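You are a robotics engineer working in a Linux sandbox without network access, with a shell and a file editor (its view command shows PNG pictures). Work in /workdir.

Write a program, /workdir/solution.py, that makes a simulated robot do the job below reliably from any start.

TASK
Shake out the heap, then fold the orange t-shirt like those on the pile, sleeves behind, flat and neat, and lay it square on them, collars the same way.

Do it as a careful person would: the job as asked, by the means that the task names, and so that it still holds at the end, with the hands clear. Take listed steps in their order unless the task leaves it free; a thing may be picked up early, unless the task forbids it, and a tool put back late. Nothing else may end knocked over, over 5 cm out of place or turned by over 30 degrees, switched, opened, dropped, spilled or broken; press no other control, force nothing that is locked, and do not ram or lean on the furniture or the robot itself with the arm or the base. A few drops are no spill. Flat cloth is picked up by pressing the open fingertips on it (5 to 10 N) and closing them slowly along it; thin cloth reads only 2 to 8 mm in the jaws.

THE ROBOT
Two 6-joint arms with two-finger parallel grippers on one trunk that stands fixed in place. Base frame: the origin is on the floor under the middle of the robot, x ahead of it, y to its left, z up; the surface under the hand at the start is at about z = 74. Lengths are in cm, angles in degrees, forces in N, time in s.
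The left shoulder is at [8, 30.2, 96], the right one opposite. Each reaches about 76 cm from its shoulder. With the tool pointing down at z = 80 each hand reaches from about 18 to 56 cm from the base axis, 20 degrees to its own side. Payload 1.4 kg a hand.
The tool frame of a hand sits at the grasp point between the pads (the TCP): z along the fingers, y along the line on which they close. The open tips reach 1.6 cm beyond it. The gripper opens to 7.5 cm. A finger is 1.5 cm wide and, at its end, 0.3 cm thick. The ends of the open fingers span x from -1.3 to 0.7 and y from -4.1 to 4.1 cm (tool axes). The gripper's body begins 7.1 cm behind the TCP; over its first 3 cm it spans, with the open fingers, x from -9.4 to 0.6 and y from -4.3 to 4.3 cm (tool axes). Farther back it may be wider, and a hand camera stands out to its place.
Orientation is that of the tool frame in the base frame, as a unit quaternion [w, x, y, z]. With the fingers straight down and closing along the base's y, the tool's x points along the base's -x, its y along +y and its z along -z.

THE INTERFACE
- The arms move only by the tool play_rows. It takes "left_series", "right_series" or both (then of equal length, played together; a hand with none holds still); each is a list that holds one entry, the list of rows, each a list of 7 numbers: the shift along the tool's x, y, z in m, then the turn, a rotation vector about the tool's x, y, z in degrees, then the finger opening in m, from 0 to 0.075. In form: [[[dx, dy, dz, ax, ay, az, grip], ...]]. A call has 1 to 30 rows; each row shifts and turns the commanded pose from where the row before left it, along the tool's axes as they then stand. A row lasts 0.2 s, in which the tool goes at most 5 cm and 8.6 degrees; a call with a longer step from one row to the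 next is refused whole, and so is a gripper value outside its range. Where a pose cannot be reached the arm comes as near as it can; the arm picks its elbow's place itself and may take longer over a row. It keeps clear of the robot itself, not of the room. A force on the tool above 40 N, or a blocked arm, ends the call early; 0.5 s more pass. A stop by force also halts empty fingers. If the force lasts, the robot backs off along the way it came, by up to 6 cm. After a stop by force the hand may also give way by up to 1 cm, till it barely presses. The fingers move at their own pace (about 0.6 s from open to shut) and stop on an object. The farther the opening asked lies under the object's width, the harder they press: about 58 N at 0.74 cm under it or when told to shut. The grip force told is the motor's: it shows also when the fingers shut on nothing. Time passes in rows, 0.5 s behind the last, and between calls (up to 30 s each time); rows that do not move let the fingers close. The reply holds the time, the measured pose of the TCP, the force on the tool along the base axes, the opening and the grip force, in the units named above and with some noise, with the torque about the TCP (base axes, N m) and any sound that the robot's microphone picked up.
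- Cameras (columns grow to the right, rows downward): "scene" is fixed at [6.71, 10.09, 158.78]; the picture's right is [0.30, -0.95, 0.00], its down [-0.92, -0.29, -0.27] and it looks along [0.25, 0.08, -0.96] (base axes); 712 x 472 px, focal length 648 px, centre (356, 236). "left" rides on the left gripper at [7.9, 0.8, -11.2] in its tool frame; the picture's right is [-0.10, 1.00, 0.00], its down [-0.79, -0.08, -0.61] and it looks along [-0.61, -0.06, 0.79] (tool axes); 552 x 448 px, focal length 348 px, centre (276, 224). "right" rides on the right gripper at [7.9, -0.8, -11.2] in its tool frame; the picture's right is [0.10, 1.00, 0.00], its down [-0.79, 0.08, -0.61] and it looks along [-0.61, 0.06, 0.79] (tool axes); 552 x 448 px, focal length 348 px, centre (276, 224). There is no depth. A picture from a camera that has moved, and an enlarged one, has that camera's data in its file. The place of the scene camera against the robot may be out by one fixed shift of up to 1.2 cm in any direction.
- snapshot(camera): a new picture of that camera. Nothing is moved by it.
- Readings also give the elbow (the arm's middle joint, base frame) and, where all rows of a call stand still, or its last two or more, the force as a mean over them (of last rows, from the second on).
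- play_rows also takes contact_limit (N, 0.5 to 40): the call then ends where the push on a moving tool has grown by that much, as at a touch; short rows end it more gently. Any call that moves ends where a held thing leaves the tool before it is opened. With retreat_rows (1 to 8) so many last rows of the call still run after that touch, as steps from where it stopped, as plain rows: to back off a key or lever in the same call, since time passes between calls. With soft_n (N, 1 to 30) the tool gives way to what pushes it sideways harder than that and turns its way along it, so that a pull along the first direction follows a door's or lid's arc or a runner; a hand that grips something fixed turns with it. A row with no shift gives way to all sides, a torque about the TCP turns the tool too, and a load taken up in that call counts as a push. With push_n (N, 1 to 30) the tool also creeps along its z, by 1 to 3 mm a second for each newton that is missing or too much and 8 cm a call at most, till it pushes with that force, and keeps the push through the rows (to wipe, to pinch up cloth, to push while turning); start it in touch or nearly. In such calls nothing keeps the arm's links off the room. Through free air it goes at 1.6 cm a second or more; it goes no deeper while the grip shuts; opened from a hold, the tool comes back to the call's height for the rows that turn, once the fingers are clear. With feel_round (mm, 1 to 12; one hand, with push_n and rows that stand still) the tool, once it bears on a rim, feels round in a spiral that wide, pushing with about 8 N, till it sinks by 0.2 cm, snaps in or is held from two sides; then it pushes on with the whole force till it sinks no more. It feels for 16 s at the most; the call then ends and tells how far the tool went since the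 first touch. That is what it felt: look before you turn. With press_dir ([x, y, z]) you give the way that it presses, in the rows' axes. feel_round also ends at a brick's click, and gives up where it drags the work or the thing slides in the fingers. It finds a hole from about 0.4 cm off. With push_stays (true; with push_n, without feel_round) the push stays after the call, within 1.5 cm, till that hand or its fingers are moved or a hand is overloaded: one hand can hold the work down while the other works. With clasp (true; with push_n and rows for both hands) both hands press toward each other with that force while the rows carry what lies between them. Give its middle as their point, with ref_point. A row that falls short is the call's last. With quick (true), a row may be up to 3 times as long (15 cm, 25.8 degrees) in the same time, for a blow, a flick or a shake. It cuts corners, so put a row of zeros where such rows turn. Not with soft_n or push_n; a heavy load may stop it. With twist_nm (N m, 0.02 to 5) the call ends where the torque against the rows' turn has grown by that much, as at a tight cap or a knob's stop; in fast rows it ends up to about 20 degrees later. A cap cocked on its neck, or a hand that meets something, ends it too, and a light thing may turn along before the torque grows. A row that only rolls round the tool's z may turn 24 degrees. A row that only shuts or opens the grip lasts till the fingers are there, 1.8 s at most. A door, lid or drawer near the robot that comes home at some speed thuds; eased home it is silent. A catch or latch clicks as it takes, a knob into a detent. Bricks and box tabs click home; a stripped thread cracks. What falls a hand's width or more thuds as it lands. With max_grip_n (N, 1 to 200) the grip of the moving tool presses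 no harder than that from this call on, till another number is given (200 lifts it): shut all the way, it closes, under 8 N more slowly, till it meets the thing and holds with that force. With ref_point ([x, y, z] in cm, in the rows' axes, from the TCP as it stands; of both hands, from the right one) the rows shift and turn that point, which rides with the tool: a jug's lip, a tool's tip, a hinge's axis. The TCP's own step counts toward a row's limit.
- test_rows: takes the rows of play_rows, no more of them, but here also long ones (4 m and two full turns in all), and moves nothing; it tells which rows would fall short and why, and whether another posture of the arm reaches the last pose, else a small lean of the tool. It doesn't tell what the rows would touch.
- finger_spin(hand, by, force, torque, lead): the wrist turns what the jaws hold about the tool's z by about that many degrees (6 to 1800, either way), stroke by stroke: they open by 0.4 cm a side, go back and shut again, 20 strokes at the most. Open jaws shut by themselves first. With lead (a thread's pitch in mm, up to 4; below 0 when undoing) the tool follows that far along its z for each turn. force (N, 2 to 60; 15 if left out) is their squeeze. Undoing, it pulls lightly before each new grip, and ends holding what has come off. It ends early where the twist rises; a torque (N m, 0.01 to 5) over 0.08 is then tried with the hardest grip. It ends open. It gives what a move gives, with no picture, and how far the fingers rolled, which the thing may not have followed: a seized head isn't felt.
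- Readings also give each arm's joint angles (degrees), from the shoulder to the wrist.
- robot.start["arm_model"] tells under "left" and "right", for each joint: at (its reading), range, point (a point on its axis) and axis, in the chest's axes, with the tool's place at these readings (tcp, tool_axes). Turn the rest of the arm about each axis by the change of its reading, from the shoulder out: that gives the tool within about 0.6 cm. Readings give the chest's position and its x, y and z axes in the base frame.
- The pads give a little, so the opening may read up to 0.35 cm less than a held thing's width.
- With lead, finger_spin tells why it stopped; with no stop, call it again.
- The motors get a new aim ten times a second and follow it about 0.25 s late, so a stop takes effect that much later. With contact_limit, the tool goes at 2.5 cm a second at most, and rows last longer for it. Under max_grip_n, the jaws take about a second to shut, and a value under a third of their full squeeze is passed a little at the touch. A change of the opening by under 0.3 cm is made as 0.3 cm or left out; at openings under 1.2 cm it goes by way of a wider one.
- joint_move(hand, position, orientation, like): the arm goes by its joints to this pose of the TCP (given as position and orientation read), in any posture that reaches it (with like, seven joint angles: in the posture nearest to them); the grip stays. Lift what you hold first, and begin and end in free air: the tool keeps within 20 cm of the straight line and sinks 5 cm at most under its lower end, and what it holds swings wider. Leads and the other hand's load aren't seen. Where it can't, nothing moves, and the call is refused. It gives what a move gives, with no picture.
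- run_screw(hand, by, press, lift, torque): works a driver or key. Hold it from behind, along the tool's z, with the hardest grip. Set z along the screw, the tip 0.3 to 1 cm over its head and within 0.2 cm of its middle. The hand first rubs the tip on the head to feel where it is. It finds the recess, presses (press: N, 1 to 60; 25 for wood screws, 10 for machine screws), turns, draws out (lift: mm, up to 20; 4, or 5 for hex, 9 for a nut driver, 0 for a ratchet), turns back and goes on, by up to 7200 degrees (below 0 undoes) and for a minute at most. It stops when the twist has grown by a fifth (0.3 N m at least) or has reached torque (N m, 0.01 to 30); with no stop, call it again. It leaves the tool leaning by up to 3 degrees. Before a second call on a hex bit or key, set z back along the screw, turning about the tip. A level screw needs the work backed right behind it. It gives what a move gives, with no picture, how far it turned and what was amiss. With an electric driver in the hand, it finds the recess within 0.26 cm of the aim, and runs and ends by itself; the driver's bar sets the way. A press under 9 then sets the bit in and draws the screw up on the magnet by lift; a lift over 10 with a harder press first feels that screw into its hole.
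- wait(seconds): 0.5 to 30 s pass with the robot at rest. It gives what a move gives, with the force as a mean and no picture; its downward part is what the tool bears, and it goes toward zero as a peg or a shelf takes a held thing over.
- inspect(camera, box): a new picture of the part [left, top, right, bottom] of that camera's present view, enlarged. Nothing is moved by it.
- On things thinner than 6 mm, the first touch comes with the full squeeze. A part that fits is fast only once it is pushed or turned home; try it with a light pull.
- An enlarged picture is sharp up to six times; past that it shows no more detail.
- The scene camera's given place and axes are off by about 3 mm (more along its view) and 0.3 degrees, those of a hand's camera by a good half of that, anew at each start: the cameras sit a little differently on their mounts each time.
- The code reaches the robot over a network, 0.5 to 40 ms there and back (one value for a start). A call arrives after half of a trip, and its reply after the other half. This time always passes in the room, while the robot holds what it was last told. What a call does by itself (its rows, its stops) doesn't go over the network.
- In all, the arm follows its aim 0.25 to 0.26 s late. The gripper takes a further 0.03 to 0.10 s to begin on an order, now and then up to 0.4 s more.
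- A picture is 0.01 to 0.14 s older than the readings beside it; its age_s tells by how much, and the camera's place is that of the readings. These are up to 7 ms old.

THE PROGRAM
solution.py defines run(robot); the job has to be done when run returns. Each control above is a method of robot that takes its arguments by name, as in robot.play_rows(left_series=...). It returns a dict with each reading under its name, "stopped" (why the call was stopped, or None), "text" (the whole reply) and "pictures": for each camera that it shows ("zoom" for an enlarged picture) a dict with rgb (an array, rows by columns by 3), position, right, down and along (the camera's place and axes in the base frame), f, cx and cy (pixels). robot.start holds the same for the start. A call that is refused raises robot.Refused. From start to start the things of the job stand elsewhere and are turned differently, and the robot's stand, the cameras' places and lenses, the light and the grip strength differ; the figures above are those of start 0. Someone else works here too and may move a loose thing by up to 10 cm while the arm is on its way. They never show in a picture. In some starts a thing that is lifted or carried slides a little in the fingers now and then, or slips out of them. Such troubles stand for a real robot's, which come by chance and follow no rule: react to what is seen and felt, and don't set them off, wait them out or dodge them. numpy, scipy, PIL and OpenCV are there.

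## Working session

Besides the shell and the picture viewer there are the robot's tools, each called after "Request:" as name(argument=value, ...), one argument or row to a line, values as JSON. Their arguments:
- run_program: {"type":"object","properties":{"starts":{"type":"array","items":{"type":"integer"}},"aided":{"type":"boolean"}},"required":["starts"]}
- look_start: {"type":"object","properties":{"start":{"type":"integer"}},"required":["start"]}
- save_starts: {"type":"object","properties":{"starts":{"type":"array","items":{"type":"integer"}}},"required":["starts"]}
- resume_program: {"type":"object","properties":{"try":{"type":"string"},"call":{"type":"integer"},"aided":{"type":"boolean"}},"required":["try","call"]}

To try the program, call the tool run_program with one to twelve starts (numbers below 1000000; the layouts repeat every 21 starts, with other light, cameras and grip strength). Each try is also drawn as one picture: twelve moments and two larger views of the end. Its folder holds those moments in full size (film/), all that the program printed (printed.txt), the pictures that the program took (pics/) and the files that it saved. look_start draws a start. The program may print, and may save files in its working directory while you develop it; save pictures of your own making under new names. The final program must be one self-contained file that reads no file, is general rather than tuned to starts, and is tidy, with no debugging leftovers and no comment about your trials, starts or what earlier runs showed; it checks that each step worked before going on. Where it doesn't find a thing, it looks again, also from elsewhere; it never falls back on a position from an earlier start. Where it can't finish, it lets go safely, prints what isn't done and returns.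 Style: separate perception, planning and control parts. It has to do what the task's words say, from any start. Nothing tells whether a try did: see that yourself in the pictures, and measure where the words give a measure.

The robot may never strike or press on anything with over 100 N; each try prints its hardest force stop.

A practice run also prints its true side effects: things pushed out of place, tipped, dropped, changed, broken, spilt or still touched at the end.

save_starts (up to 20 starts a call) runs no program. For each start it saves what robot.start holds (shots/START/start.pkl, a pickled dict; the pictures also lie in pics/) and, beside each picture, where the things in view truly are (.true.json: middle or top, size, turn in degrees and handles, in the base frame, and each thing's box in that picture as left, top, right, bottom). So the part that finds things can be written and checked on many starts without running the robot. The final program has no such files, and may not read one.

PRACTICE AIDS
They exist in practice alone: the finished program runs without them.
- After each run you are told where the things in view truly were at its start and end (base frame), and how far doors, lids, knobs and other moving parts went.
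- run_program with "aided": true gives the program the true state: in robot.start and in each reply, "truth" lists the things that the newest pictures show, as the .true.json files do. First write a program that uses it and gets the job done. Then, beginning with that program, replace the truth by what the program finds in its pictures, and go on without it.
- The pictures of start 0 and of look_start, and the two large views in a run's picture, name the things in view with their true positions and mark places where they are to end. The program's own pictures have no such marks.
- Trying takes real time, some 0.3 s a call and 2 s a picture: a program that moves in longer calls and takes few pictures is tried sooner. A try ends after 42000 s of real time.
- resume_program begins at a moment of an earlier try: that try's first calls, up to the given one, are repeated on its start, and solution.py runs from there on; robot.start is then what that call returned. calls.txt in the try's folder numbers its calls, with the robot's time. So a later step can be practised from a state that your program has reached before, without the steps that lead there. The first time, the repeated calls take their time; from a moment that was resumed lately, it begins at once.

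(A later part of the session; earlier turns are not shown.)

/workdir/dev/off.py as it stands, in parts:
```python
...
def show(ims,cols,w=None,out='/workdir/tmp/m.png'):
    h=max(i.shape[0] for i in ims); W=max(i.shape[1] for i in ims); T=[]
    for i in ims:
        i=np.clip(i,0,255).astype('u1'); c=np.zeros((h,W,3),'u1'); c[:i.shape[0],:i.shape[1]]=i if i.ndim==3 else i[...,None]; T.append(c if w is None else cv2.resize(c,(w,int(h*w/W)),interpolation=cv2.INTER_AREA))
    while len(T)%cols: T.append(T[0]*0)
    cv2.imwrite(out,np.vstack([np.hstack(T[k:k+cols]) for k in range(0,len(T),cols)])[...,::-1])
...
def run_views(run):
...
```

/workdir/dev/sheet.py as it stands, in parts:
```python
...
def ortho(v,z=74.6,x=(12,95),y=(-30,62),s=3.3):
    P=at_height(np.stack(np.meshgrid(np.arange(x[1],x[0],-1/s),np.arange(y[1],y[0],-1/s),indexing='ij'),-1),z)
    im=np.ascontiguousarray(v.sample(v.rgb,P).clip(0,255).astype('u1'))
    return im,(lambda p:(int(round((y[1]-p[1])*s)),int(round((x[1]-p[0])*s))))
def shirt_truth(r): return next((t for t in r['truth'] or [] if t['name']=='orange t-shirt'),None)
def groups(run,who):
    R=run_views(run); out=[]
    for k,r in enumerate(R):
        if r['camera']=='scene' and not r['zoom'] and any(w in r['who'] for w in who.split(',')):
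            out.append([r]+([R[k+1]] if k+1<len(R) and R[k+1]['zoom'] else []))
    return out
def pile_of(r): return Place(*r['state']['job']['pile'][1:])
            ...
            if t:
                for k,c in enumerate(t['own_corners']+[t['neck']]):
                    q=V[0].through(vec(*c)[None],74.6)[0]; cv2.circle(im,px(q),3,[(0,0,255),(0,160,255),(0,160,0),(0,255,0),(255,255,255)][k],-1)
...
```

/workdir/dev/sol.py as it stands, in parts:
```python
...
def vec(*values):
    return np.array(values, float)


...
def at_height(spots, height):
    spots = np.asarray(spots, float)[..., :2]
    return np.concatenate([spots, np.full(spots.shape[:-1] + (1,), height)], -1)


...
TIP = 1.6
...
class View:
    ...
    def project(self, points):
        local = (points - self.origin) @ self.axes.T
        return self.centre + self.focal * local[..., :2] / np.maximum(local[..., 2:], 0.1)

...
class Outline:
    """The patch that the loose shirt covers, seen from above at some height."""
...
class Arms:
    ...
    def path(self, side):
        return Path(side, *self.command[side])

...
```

View /workdir/tmp/m.png

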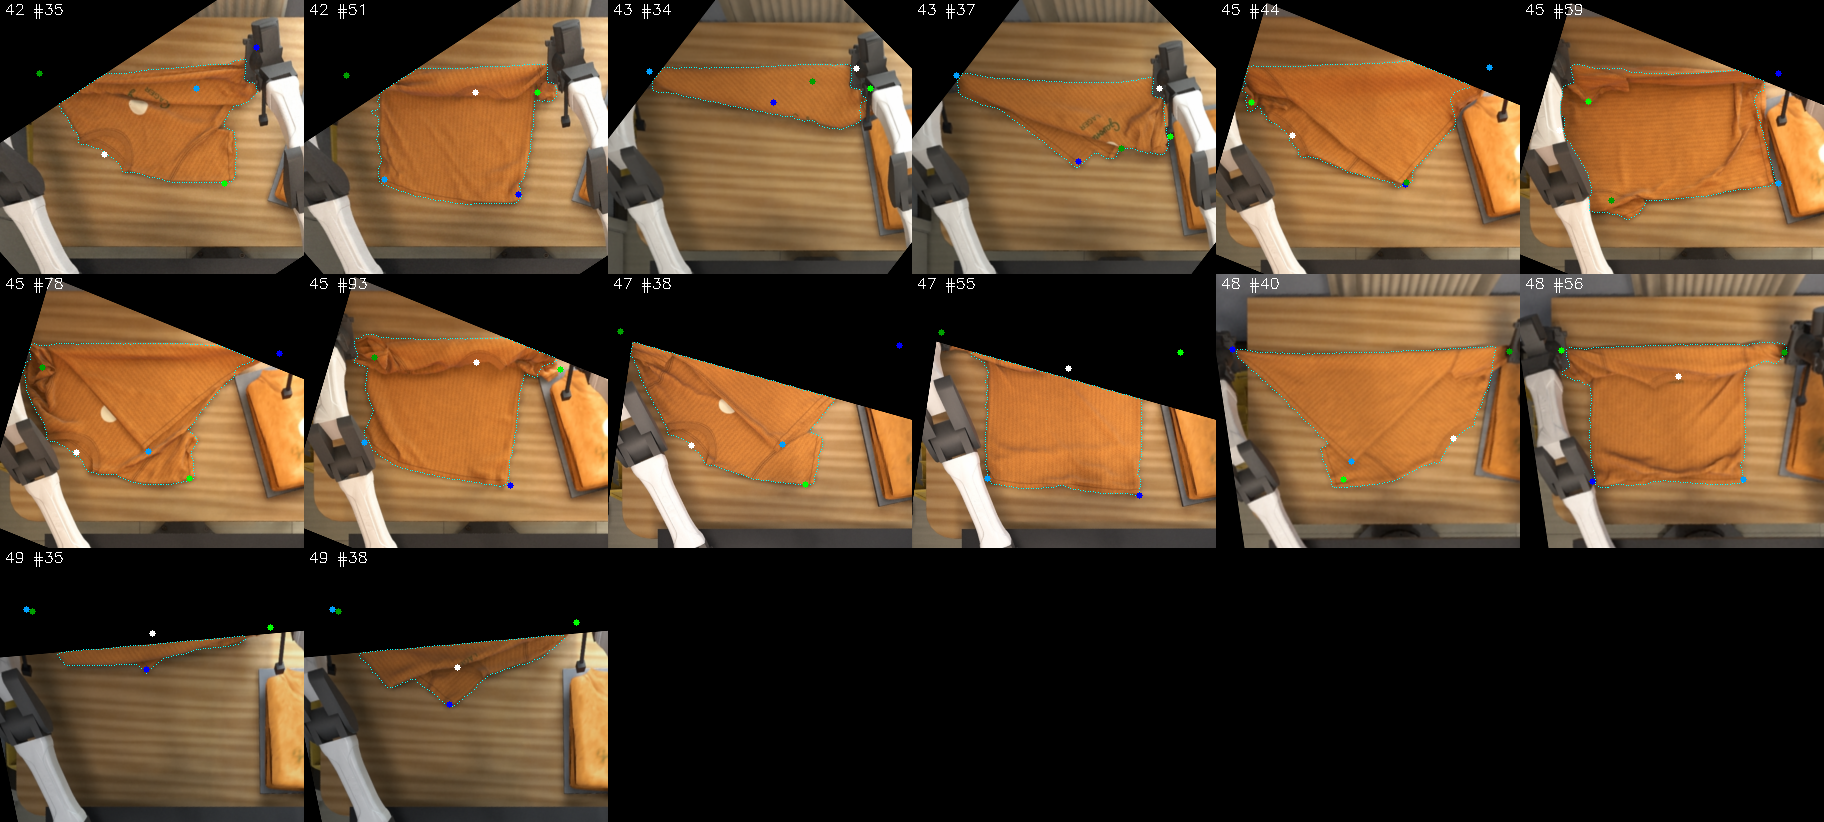

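```bash
cd /workdir && rm -f tmp/m.png; python3 dev/sheet.py lay_away 038_start51 038_start55 038_start58 038_start60; cp tmp/m.png tmp/m1.png; python3 dev/sheet.py take_tail 038_start43 038_start49 038_start51 038_start58 038_start42 038_start47 038_start55 038_start60 038_start53; grep -E "hover|see scene T|press_and" runs/038_start49/log.txt | cut -c1-220
```

```text
#2 see scene T [[37.1, 21.8, 74.9], [26.8, 18.3, 74.1], [36.3, 31.2, 74.8], [35.2, 14.1, 74.1]] neck [17.0, 23.9, 74.4] open 0.12 top 87.2 P78 [40.9, -32.3] 2.0 P76 [40.3, -31.7] -1.0 P74 [40.8, -32.0] 1.0
#8 [travel<hover<grasp] 22s t=11.4 | r [30.4 13.  78.8] e[ 0.  -0.2  1.2] 1d F[-3 -4  1] g4.52
   hover r [30.3 13.2] c101
#10 [press_and_close<grasp<grasp_tip] 70s t=13.9 | r [30.2 12.7 76.8] e[0.7 1.7 4.4] 5d F[-3 -5 12] g0.58
#14 see scene T [[41.8, -17.9, 76.8], [35.9, 3.3, 74.7], [35.4, -0.2, 74.5], [45.4, -24.8, 79.0]] neck [34.2, -19.0, 79.0] open 0.19 top 90.5 P78 [40.9, -32.3] 2.0 P76 [40.3, -31.7] -1.0 P74 [40.8, -32.0] 1.0
#15 [travel<hover<grasp] 58s t=25.0 | l [34.4  0.8 78.5] e[-0.4 -0.   0.9] 1d F[ 0 -1  1] g4.52
   hover l [34.8  0.8] c-82
#17 [press_and_close<grasp<grasp_tip] 53s t=27.4 | l [34.7  0.2 76. ] e[ 1.3 -2.4  2.6] 6d F[ 1 -2 10] g0.34
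#24 see scene T [[46.7, 36.1, 74.1], [43.6, 48.8, 102.2], [44.0, 47.6, 101.7], [37.7, 3.8, 74.1]] neck [44.6, 35.5, 74.4] open 0.24 top 104.2 P78 [40.9, -32.3] 2.0 P76 [40.3, -31.7] -1.0 P74 [40.8, -32.0] 1.0
#25 [travel<hover<grasp] 48s t=42.0 | r [35.7  2.5 78.6] e[-0.2  0.3  1. ] 1d F[0 1 1] g4.55
   hover r [35.8  2.2] c94
#27 [press_and_close<grasp<grasp_tip] 45s t=44.4 | r [35.4  1.5 75.7] e[0.9 1.1 2.6] 3d F[ 2  1 10] g0.28
#35 see scene T [[58.6, 17.8, 74.2], [70.1, 49.4, 83.2], [70.3, 48.3, 82.3], [67.5, -18.7, 80.0]] neck [69.1, 16.0, 74.6] open 0.27 top 85.4 P78 [40.9, -32.3] 2.0 P74 [40.8, -32.0] 1.0 P76 [40.3, -31.7] -1.0
#38 see scene T [[47.9, 18.0, 74.2], [70.6, 49.2, 82.6], [70.7, 48.2, 81.6], [69.8, -19.6, 78.6]] neck [59.0, 15.6, 74.6] open 0.29 top 84.5 P78 [40.9, -32.3] 2.0 P74 [40.8, -32.0] 1.0 P76 [40.3, -31.7] -1.0
```

View /workdir/tmp/m1.png

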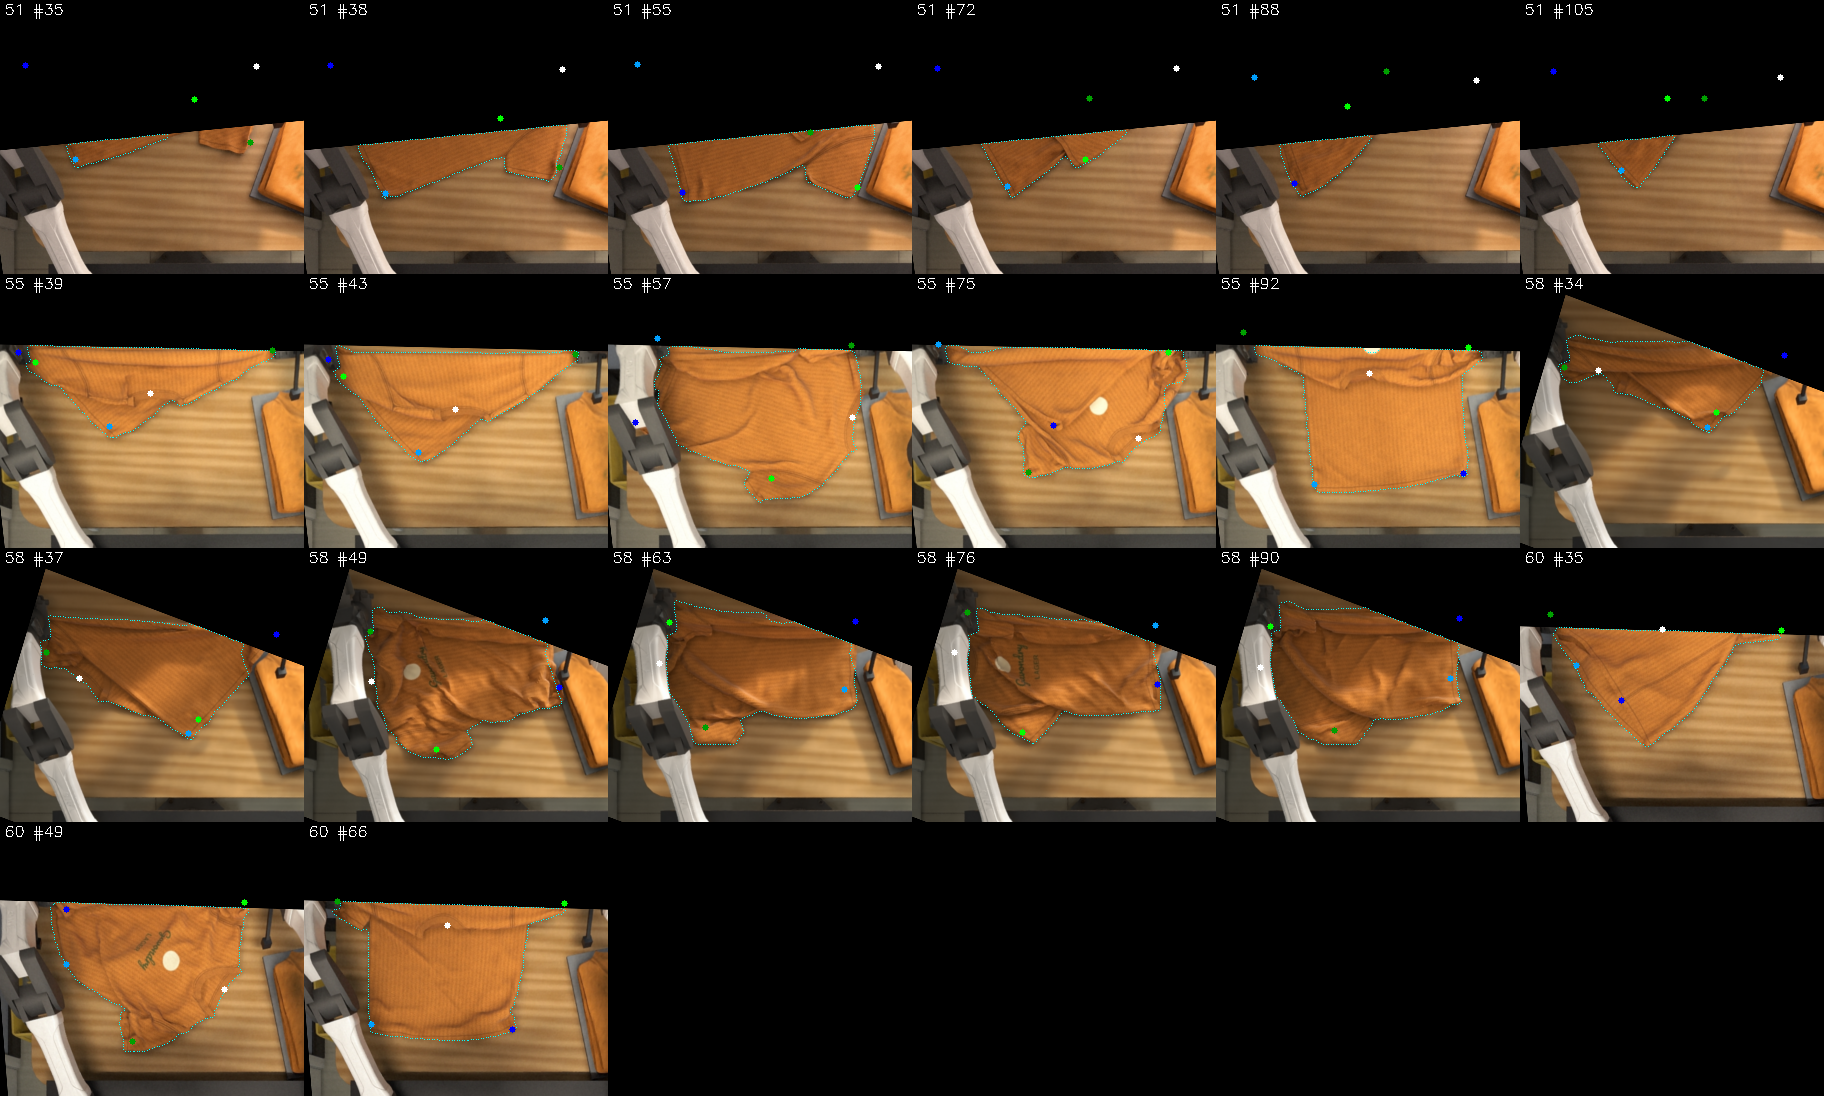

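View /workdir/tmp/m.png

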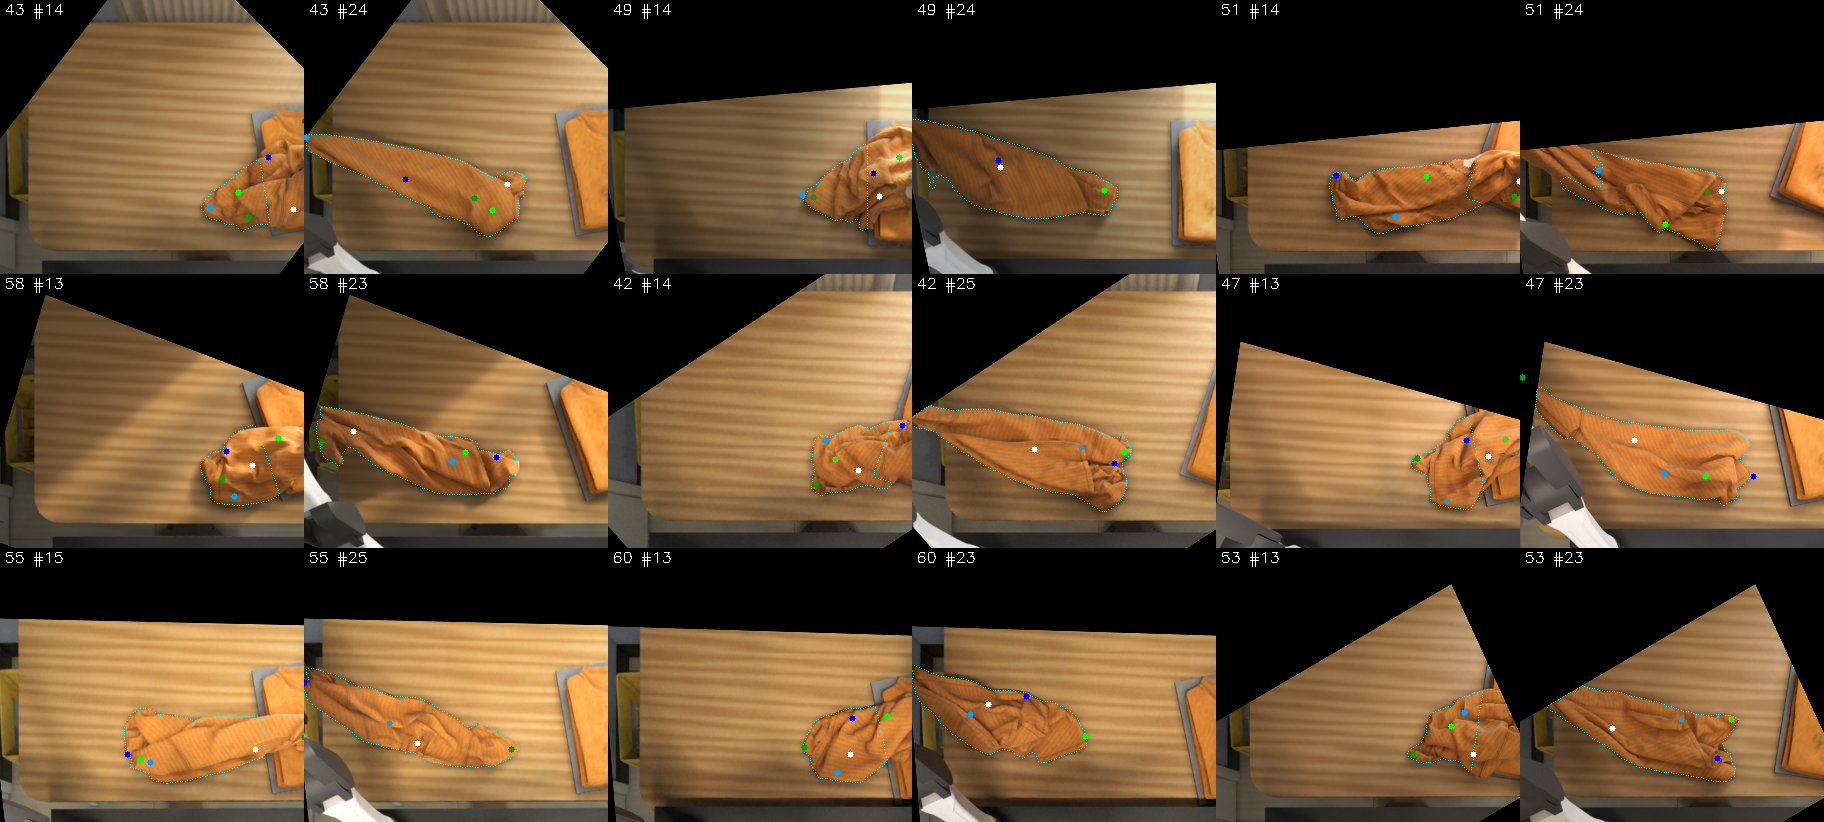

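```bash
cd /workdir && rm -f tmp/m.png; python3 - <<'E'
import sys; sys.path.insert(0,'dev')
from sheet import *
ims=[]
for s in (42,47,48,53,55,60,61):
    g=groups(f'038_start{s}','outline')[-1]; V=[r['load']() for r in g]; im,px=ortho(V[0],s=4.5); t=shirt_truth(g[0])
    for p in Outline(V,pile_of(g[0])).rim[::3]: cv2.circle(im,px(p),0,(0,255,255),-1)
    for k,c in enumerate(t['own_corners']+[t['neck']]): cv2.circle(im,px(c),3,[(0,0,255),(0,160,255),(0,160,0),(0,255,0),(255,255,255)][k],-1)
    cv2.putText(im,str(s),(4,14),0,.5,(255,255,255),1); ims.append(im)
show(ims,4,out='tmp/m1.png')
ims=[]
for s in (42,47,48,53,55,60,61,45):
    R=[r for r in run_views(f'038_start{s}') if r['camera']!='scene' and not r['zoom']][-2:]
    for r in R:
        v=r['load'](); im=np.ascontiguousarray(v.rgb.astype('u1')); e=cv2.Canny((v.cloth>.5).astype('u1')*255,50,100)>0; im[e]=(0,255,255)
        t=shirt_truth(r); p,F,g=r['hand']
        if t:
            for c in t['own_corners'][:2]: cv2.circle(im,tuple(int(x) for x in v.project(vec(*c))),5,(0,0,255),-1)
        cv2.circle(im,tuple(int(x) for x in v.project(at_height(p+TIP*F[:,2],74.3))),5,(255,255,255),-1)
        cv2.putText(im,f"{s} {r['camera']}",(4,24),0,.8,(255,255,255),2); ims.append(im)
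show(ims,6,300)
E
```

```text
(no output)
```

View /workdir/tmp/m1.png

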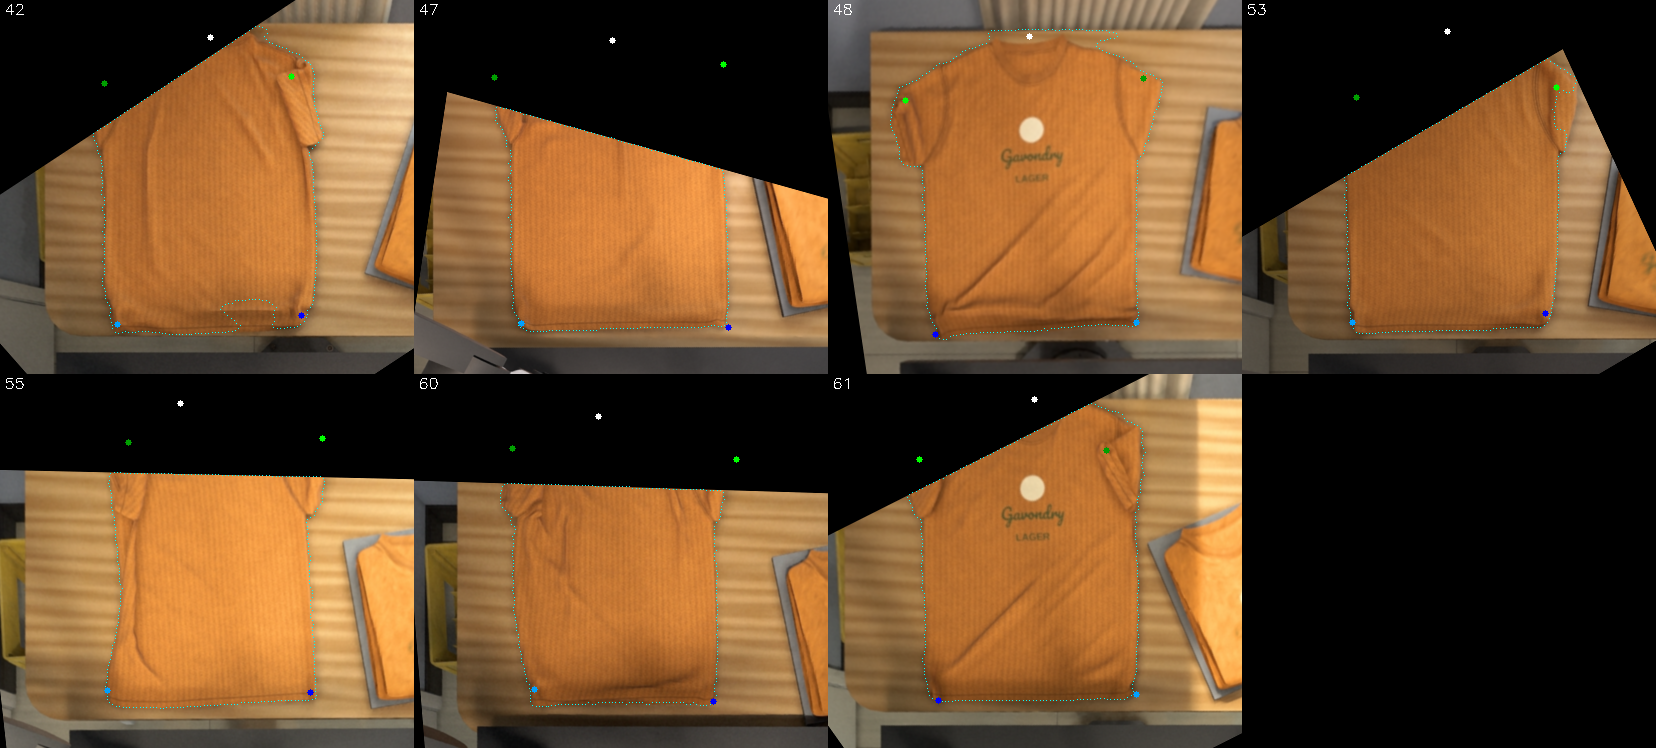

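View /workdir/tmp/m.png

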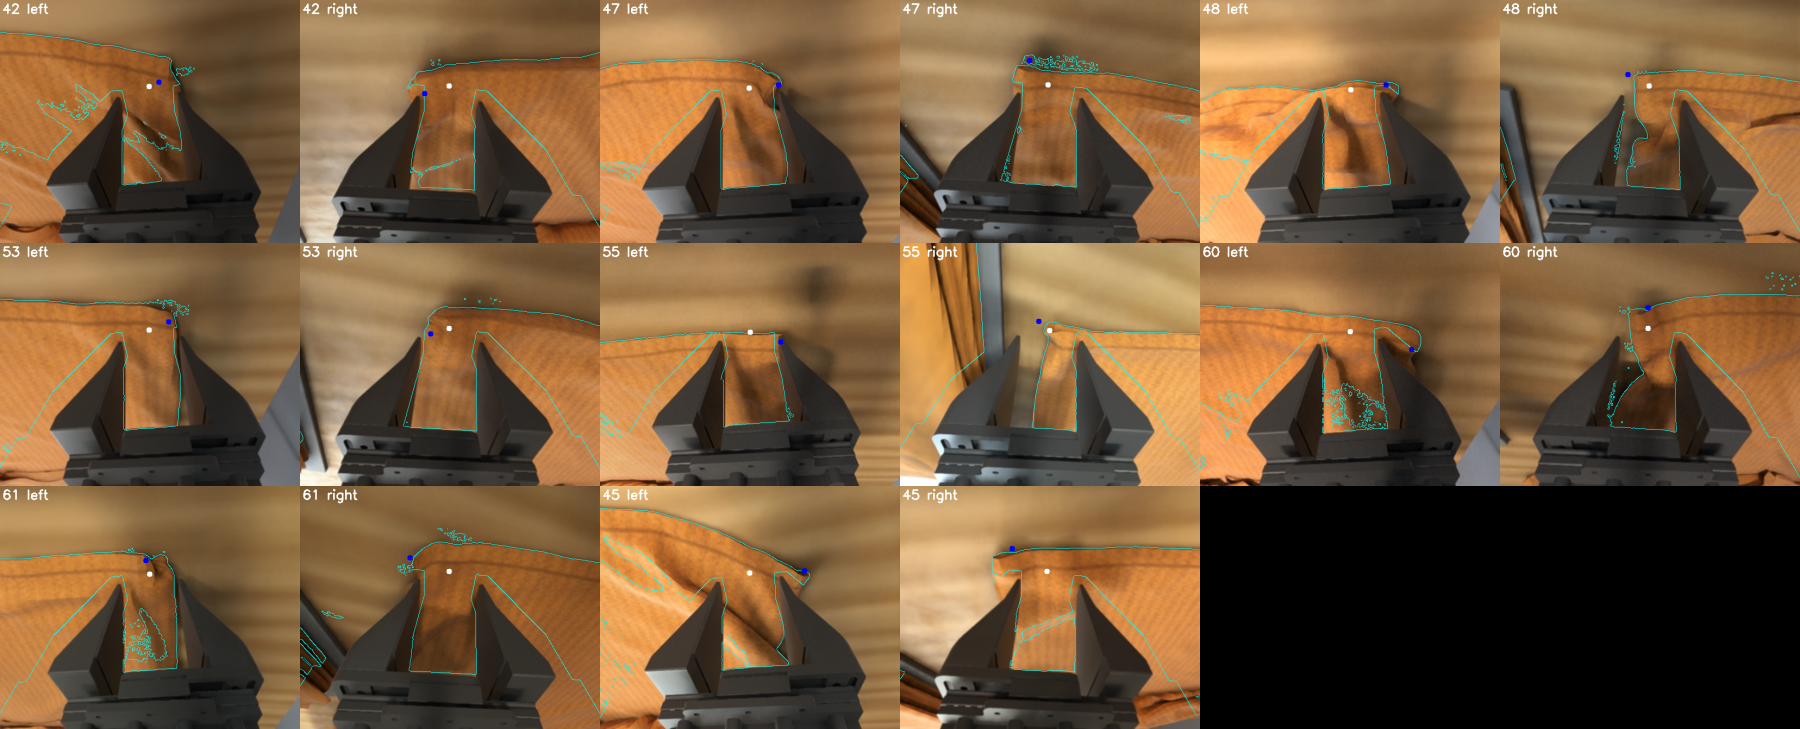

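```bash
cd /workdir; wc -l src/*.py dev/*.py; cat src/a_head.py src/b_kinematics.py
```

```text
    98 src/a_head.py
   145 src/b_kinematics.py
   214 src/c_perception.py
    60 src/c_shirt.py
   245 src/d_planning.py
   185 src/e_control.py
   168 src/f_task.py
   378 dev/arm.py
    25 dev/chain.py
   134 dev/ctl.py
    26 dev/e10.py
    27 dev/e7.py
    30 dev/e9.py
    38 dev/flingopt.py
    80 dev/hooks.py
    44 dev/kin.py
    32 dev/mock.py
    11 dev/mont.py
   115 dev/mot.py
    48 dev/off.py
    28 dev/sheet.py
  1130 dev/sol.py
     7 dev/t_a.py
     6 dev/t_pile.py
    12 dev/top.py
     9 dev/top2.py
  3295 total
"""Shake out a heaped t-shirt, fold it like those on the pile and lay it on them.

Lengths are in cm, angles in degrees and forces in N, all in the robot's base frame.
"""
from collections import namedtuple

import cv2
import numpy as np
from scipy import ndimage
from scipy.optimize import least_squares, minimize
from scipy.spatial.transform import Rotation

LEFT, RIGHT = "left", "right"
SIDES = (LEFT, RIGHT)
SIGN = {LEFT: 1.0, RIGHT: -1.0}
OTHER = {LEFT: RIGHT, RIGHT: LEFT}
UP = np.array([0.0, 0.0, 1.0])

TABLE = 74.0
BOARD_SIZE = np.array([38.0, 31.0])
BOARD_TOP = 75.0
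FOLDED_SIZE = np.array([37.2, 28.6])
PILE_TOP = 78.9
HEM_WIDTH = 46.4
SHIRT_LENGTH = 67.5


class Trouble(Exception):
    """A step did not work out."""


def vec(*values):
    return np.array(values, float)


def wrap(angle):
    return (angle + 180) % 360 - 180


def norm(v):
    return np.linalg.norm(v, axis=-1)


def unit(v):
    return v / np.maximum(norm(v), 1e-9)[..., None]


def bearing(v):
    return np.degrees(np.arctan2(v[..., 1], v[..., 0]))


def towards(angle):
    return vec(np.cos(np.radians(angle)), np.sin(np.radians(angle)))


def turned(v, angle):
    return (turn(2, angle)[..., :2, :2] @ v[..., None])[..., 0]


def at_height(spots, height):
    spots = np.asarray(spots, float)[..., :2]
    return np.concatenate([spots, np.full(spots.shape[:-1] + (1,), height)], -1)


def turn(axis, angle):
    """Rotation matrices about a coordinate axis."""
    a = np.radians(np.asarray(angle, float))
    i, j = (axis + 1) % 3, (axis + 2) % 3
    m = np.zeros(a.shape + (3, 3))
    m[..., axis, axis] = 1
    m[..., i, i] = m[..., j, j] = np.cos(a)
    m[..., j, i], m[..., i, j] = np.sin(a), -np.sin(a)
    return m


def angle_between(a, b):
    return np.degrees(np.arccos(np.clip(((a * b).sum((-1, -2)) - 1) / 2, -1, 1)))


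class Place(namedtuple("Place", "origin heading")):
    """A frame on the table top: u runs along the heading, v to its left."""

    @property
    def axes(self):
        return np.stack([towards(self.heading), towards(self.heading + 90)])

    def spot(self, u, v=0.0):
        return self.origin + vec(u, v) @ self.axes

    def local(self, spots):
        return (np.asarray(spots)[..., :2] - self.origin) @ self.axes.T

    def moved(self, u=0.0, v=0.0, angle=0.0):
        return Place(self.spot(u, v), self.heading + angle)

    def outside(self, spots, size):
        """Signed distance from a rectangle of this size round the origin."""
        return (np.abs(self.local(spots)) - np.asarray(size) / 2).max(-1)
# ------------------------------------------------------------------ kinematics

TIP = 1.6
JOINT_RANGE = np.array([[-148, 173], [-88, 118], [2, 175], [-88, 88], [2, 178], [-118, 118]], float)
JOINT_GIVE = vec(0.72, 0.75, 0.7, 2.8, 4.5, 5.0)  # degrees per N m
JOINT_DRAG = vec(0.2, 1.0, 0.8, 0.7, 0.5, 0.5)  # degrees lost to friction
UPPER_ARM, FOREARM, WRIST_LINK = 26.4, np.hypot(24.5, 6.0), 7.4
FOREARM_BEND = np.degrees(np.arctan2(6.0, 24.5))
WRIST_TO_TCP = vec(4.4, 0.0, 16.63)
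LEVEL_TOOL = np.array([[0, 0, 1], [0, 1, 0], [-1, 0, 0]], float)
# Balls (x, y, z, radius in the tool frame) that stand for the hand against fixed things and against the other arm.
HAND_HULL = np.array([[7.9, 0, -11.2, 3.2], [0, 3.8, 1, 1], [0, -3.8, 1, 1], [-1, 3.8, -7, 1.8], [-1, -3.8, -7, 1.8],
                      [-8, 3.5, -8, 1.8], [-8, -3.5, -8, 1.8], [-4.4, 0, -14, 3.8]])
HAND_BALLS = np.array([[9, 0, -12.5, 1], [0, 5, -0.8, 1], [0, -5, -0.8, 1], [-0.5, 5, -7.6, 1], [-0.5, -5, -7.6, 1],
                       [-9.7, 3.9, -6.1, 1.1], [-9.7, -3.9, -6.1, 1.1], [-4.4, 0, -11, 2], [-4.4, 0, -16, 3.4],
                       [3, 0, -11, 0.5]])
ARM_RADII = np.concatenate([HAND_BALLS[:, 3], [3.5, 6.2, 5, 4, 3.5, 5.1, 5, 5, 5, 5]])


def tool_frame(yaw, pitch, roll=0.0):
    """Tool axes as columns; a pitch of 90 points the fingers straight down."""
    return turn(2, yaw) @ turn(1, pitch) @ LEVEL_TOOL @ turn(2, roll)


def yaw_of(frame):
    return bearing(frame[..., :2, 1]) - 90


def shoulder(side):
    return vec(6.0, 30.0 * SIGN[side], 96.0)


def heading_of(side, point):
    return bearing(np.asarray(point)[..., :2] - shoulder(side)[:2])


def radius_of(side, point):
    return norm(np.asarray(point)[..., :2] - shoulder(side)[:2])


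def in_tool(point, frame, offsets):
    return point[..., None, :] + offsets @ np.swapaxes(frame, -1, -2)


def arm_chain(side, q):
    """Shoulder, elbow, wrist, hand and TCP positions and the tool frame for joint angles q."""
    s = -SIGN[side]
    yaw = turn(2, s * q[..., 0])
    root = shoulder(side) + yaw @ vec(2, 0, 0)
    elbow = root + yaw @ turn(1, q[..., 1]) @ vec(0, 0, UPPER_ARM)
    wrist = elbow + yaw @ turn(1, q[..., 1] + q[..., 2] - 90) @ vec(24.5, 0, 6)
    link = yaw @ turn(1, q[..., 1] + q[..., 2] + q[..., 3] - 90)
    hand = wrist + link @ vec(WRIST_LINK, 0, 0)
    frame = link @ turn(2, -s * (q[..., 4] - 90)) @ turn(0, s * q[..., 5]) @ LEVEL_TOOL
    return np.stack([root, elbow, wrist, hand, hand + frame @ WRIST_TO_TCP], -2), frame


def solve_arm(side, point, frame):
    """Joint angles for a tool pose, and how much farther the arm could stretch."""
    s = -SIGN[side]
    hand = point - frame @ WRIST_TO_TCP - shoulder(side)
    yaw = bearing(hand)
    m = turn(2, -yaw) @ frame @ LEVEL_TOOL.T
    pitch = np.degrees(np.arctan2(-m[..., 2, 0], m[..., 0, 0]))
    swing = np.degrees(np.arcsin(np.clip(m[..., 1, 0], -1, 1)))
    m = turn(2, -swing) @ turn(1, -pitch) @ m
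    roll = np.degrees(np.arctan2(m[..., 2, 1], m[..., 1, 1]))
    out = norm(hand[..., :2]) - 2 - WRIST_LINK * np.cos(np.radians(pitch))
    high = hand[..., 2] + WRIST_LINK * np.sin(np.radians(pitch))
    span = np.maximum(np.hypot(out, high), 1e-6)

    def corner(a, b, opposite):
        return np.degrees(np.arccos(np.clip((a ** 2 + b ** 2 - opposite ** 2) / (2 * a * b), -1, 1)))

    q2 = np.degrees(np.arctan2(out, high)) - corner(UPPER_ARM, span, FOREARM)
    q3 = 180 - corner(UPPER_ARM, FOREARM, span) + FOREARM_BEND
    q = np.stack([s * yaw, q2, q3, wrap(pitch - (q2 + q3 - 90)), 90 - s * swing, s * roll], -1)
    return q, UPPER_ARM + FOREARM - span


def margins(side, point, frame):
    """Room left at each joint limit and to the robot's own body and the table; negative where there is none."""
    q, slack = solve_arm(side, point, frame)
    hull, radius = in_tool(point, frame, HAND_HULL[:, :3]), HAND_HULL[:, 3]
    beyond = np.abs(hull - vec(0, 0, 80.5)) - vec(16.5, 45, 2.5)
    plate = norm(np.maximum(beyond, 0)) + np.minimum(beyond.max(-1), 0) - radius
    off = hull - shoulder(side)
    off[..., 2] = np.maximum(off[..., 2] - 2, 0)
    post = norm(off) - radius - 6.5
    chain, _ = arm_chain(side, q)
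    root, bone = chain[..., :1, :], chain[..., 1:2, :] - chain[..., :1, :]
    along = np.clip(((hull - root) * bone).sum(-1, keepdims=True) / UPPER_ARM ** 2, 0, 1)
    upper = norm(hull - root - along * bone) - radius - 4.5
    table = (hull[..., 2] - radius - TABLE)[..., [0, 3, 4, 5, 6, 7]] + vec(0.8, 0, 0, 0, 0, 0)
    gaps = np.stack([slack - 0.7, plate.min(-1) - 0.5, post.min(-1) - 0.5, upper.min(-1) - 0.5, table.min(-1) - 0.3], -1)
    return np.concatenate([np.minimum(q - JOINT_RANGE[:, 0], JOINT_RANGE[:, 1] - q) - 4, 3 * gaps], -1)


def reachable(side, point, frame):
    return margins(side, point, frame).min(-1) > -0.5


def fit_frames(side, points, frames):
    """Turn each frame as little as it takes to make its point reachable."""
    nudges = np.stack([turn(axis, 1.0) for axis in range(3)])
    for _ in range(30):
        now = margins(side, points, frames)
        short = np.maximum(-now, 0)
        if short.max() < 0.2:
            break
        slope = margins(side, points[:, None], nudges @ frames[:, None]) - now[:, None]
        slope = np.clip(slope, -4, 4) * (short > 0)[:, None]
        step = np.linalg.solve(slope @ np.swapaxes(slope, 1, 2) + 0.01 * np.eye(3), slope @ short[..., None])[..., 0]
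        step *= np.minimum(1, 8 / np.maximum(norm(step), 1e-9))[:, None]
        frames = Rotation.from_rotvec(step, degrees=True).as_matrix() @ frames
    return frames


def fit_frame(side, point, frame):
    return fit_frames(side, np.asarray(point, float)[None], frame[None])[0]


def arm_balls(side, point, frame):
    q, _ = solve_arm(side, point, frame)
    chain, _ = arm_chain(side, q)
    root, elbow, wrist = (chain[..., k:k + 1, :] for k in range(3))
    link = turn(2, -SIGN[side] * q[..., 0]) @ turn(1, q[..., 1] + q[..., 2] + q[..., 3] - 90)
    part = np.linspace(0, 1, 5)[:, None]
    return np.concatenate([in_tool(point, frame, HAND_BALLS[:, :3]), wrist + (link @ vec(7.9, 0, 6.7))[..., None, :],
                           elbow + part * (wrist - elbow), root + part[:4] * (elbow - root)], -2)


def clearance(left, right):
    """Gap between the two arms, each given as (TCP, frame)."""
    a, b = arm_balls(LEFT, *left), arm_balls(RIGHT, *right)
    return (norm(a[..., :, None, :] - b[..., None, :, :]) - ARM_RADII[:, None] - ARM_RADII).min((-1, -2))


def braced(side, point, frame, push):
    """The pose to command so that the soft arm rests at (point, frame) while its tool pushes with that force."""
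    q, _ = solve_arm(side, point, frame)
    moved = arm_chain(side, q + 0.01 * np.eye(6))[0][:, -1] - arm_chain(side, q)[0][-1]
    torque = moved @ push / np.radians(1.0)
    chain, frame = arm_chain(side, q + JOINT_GIVE * torque + JOINT_DRAG * np.tanh(torque / 0.2))
    return chain[-1], frame
```

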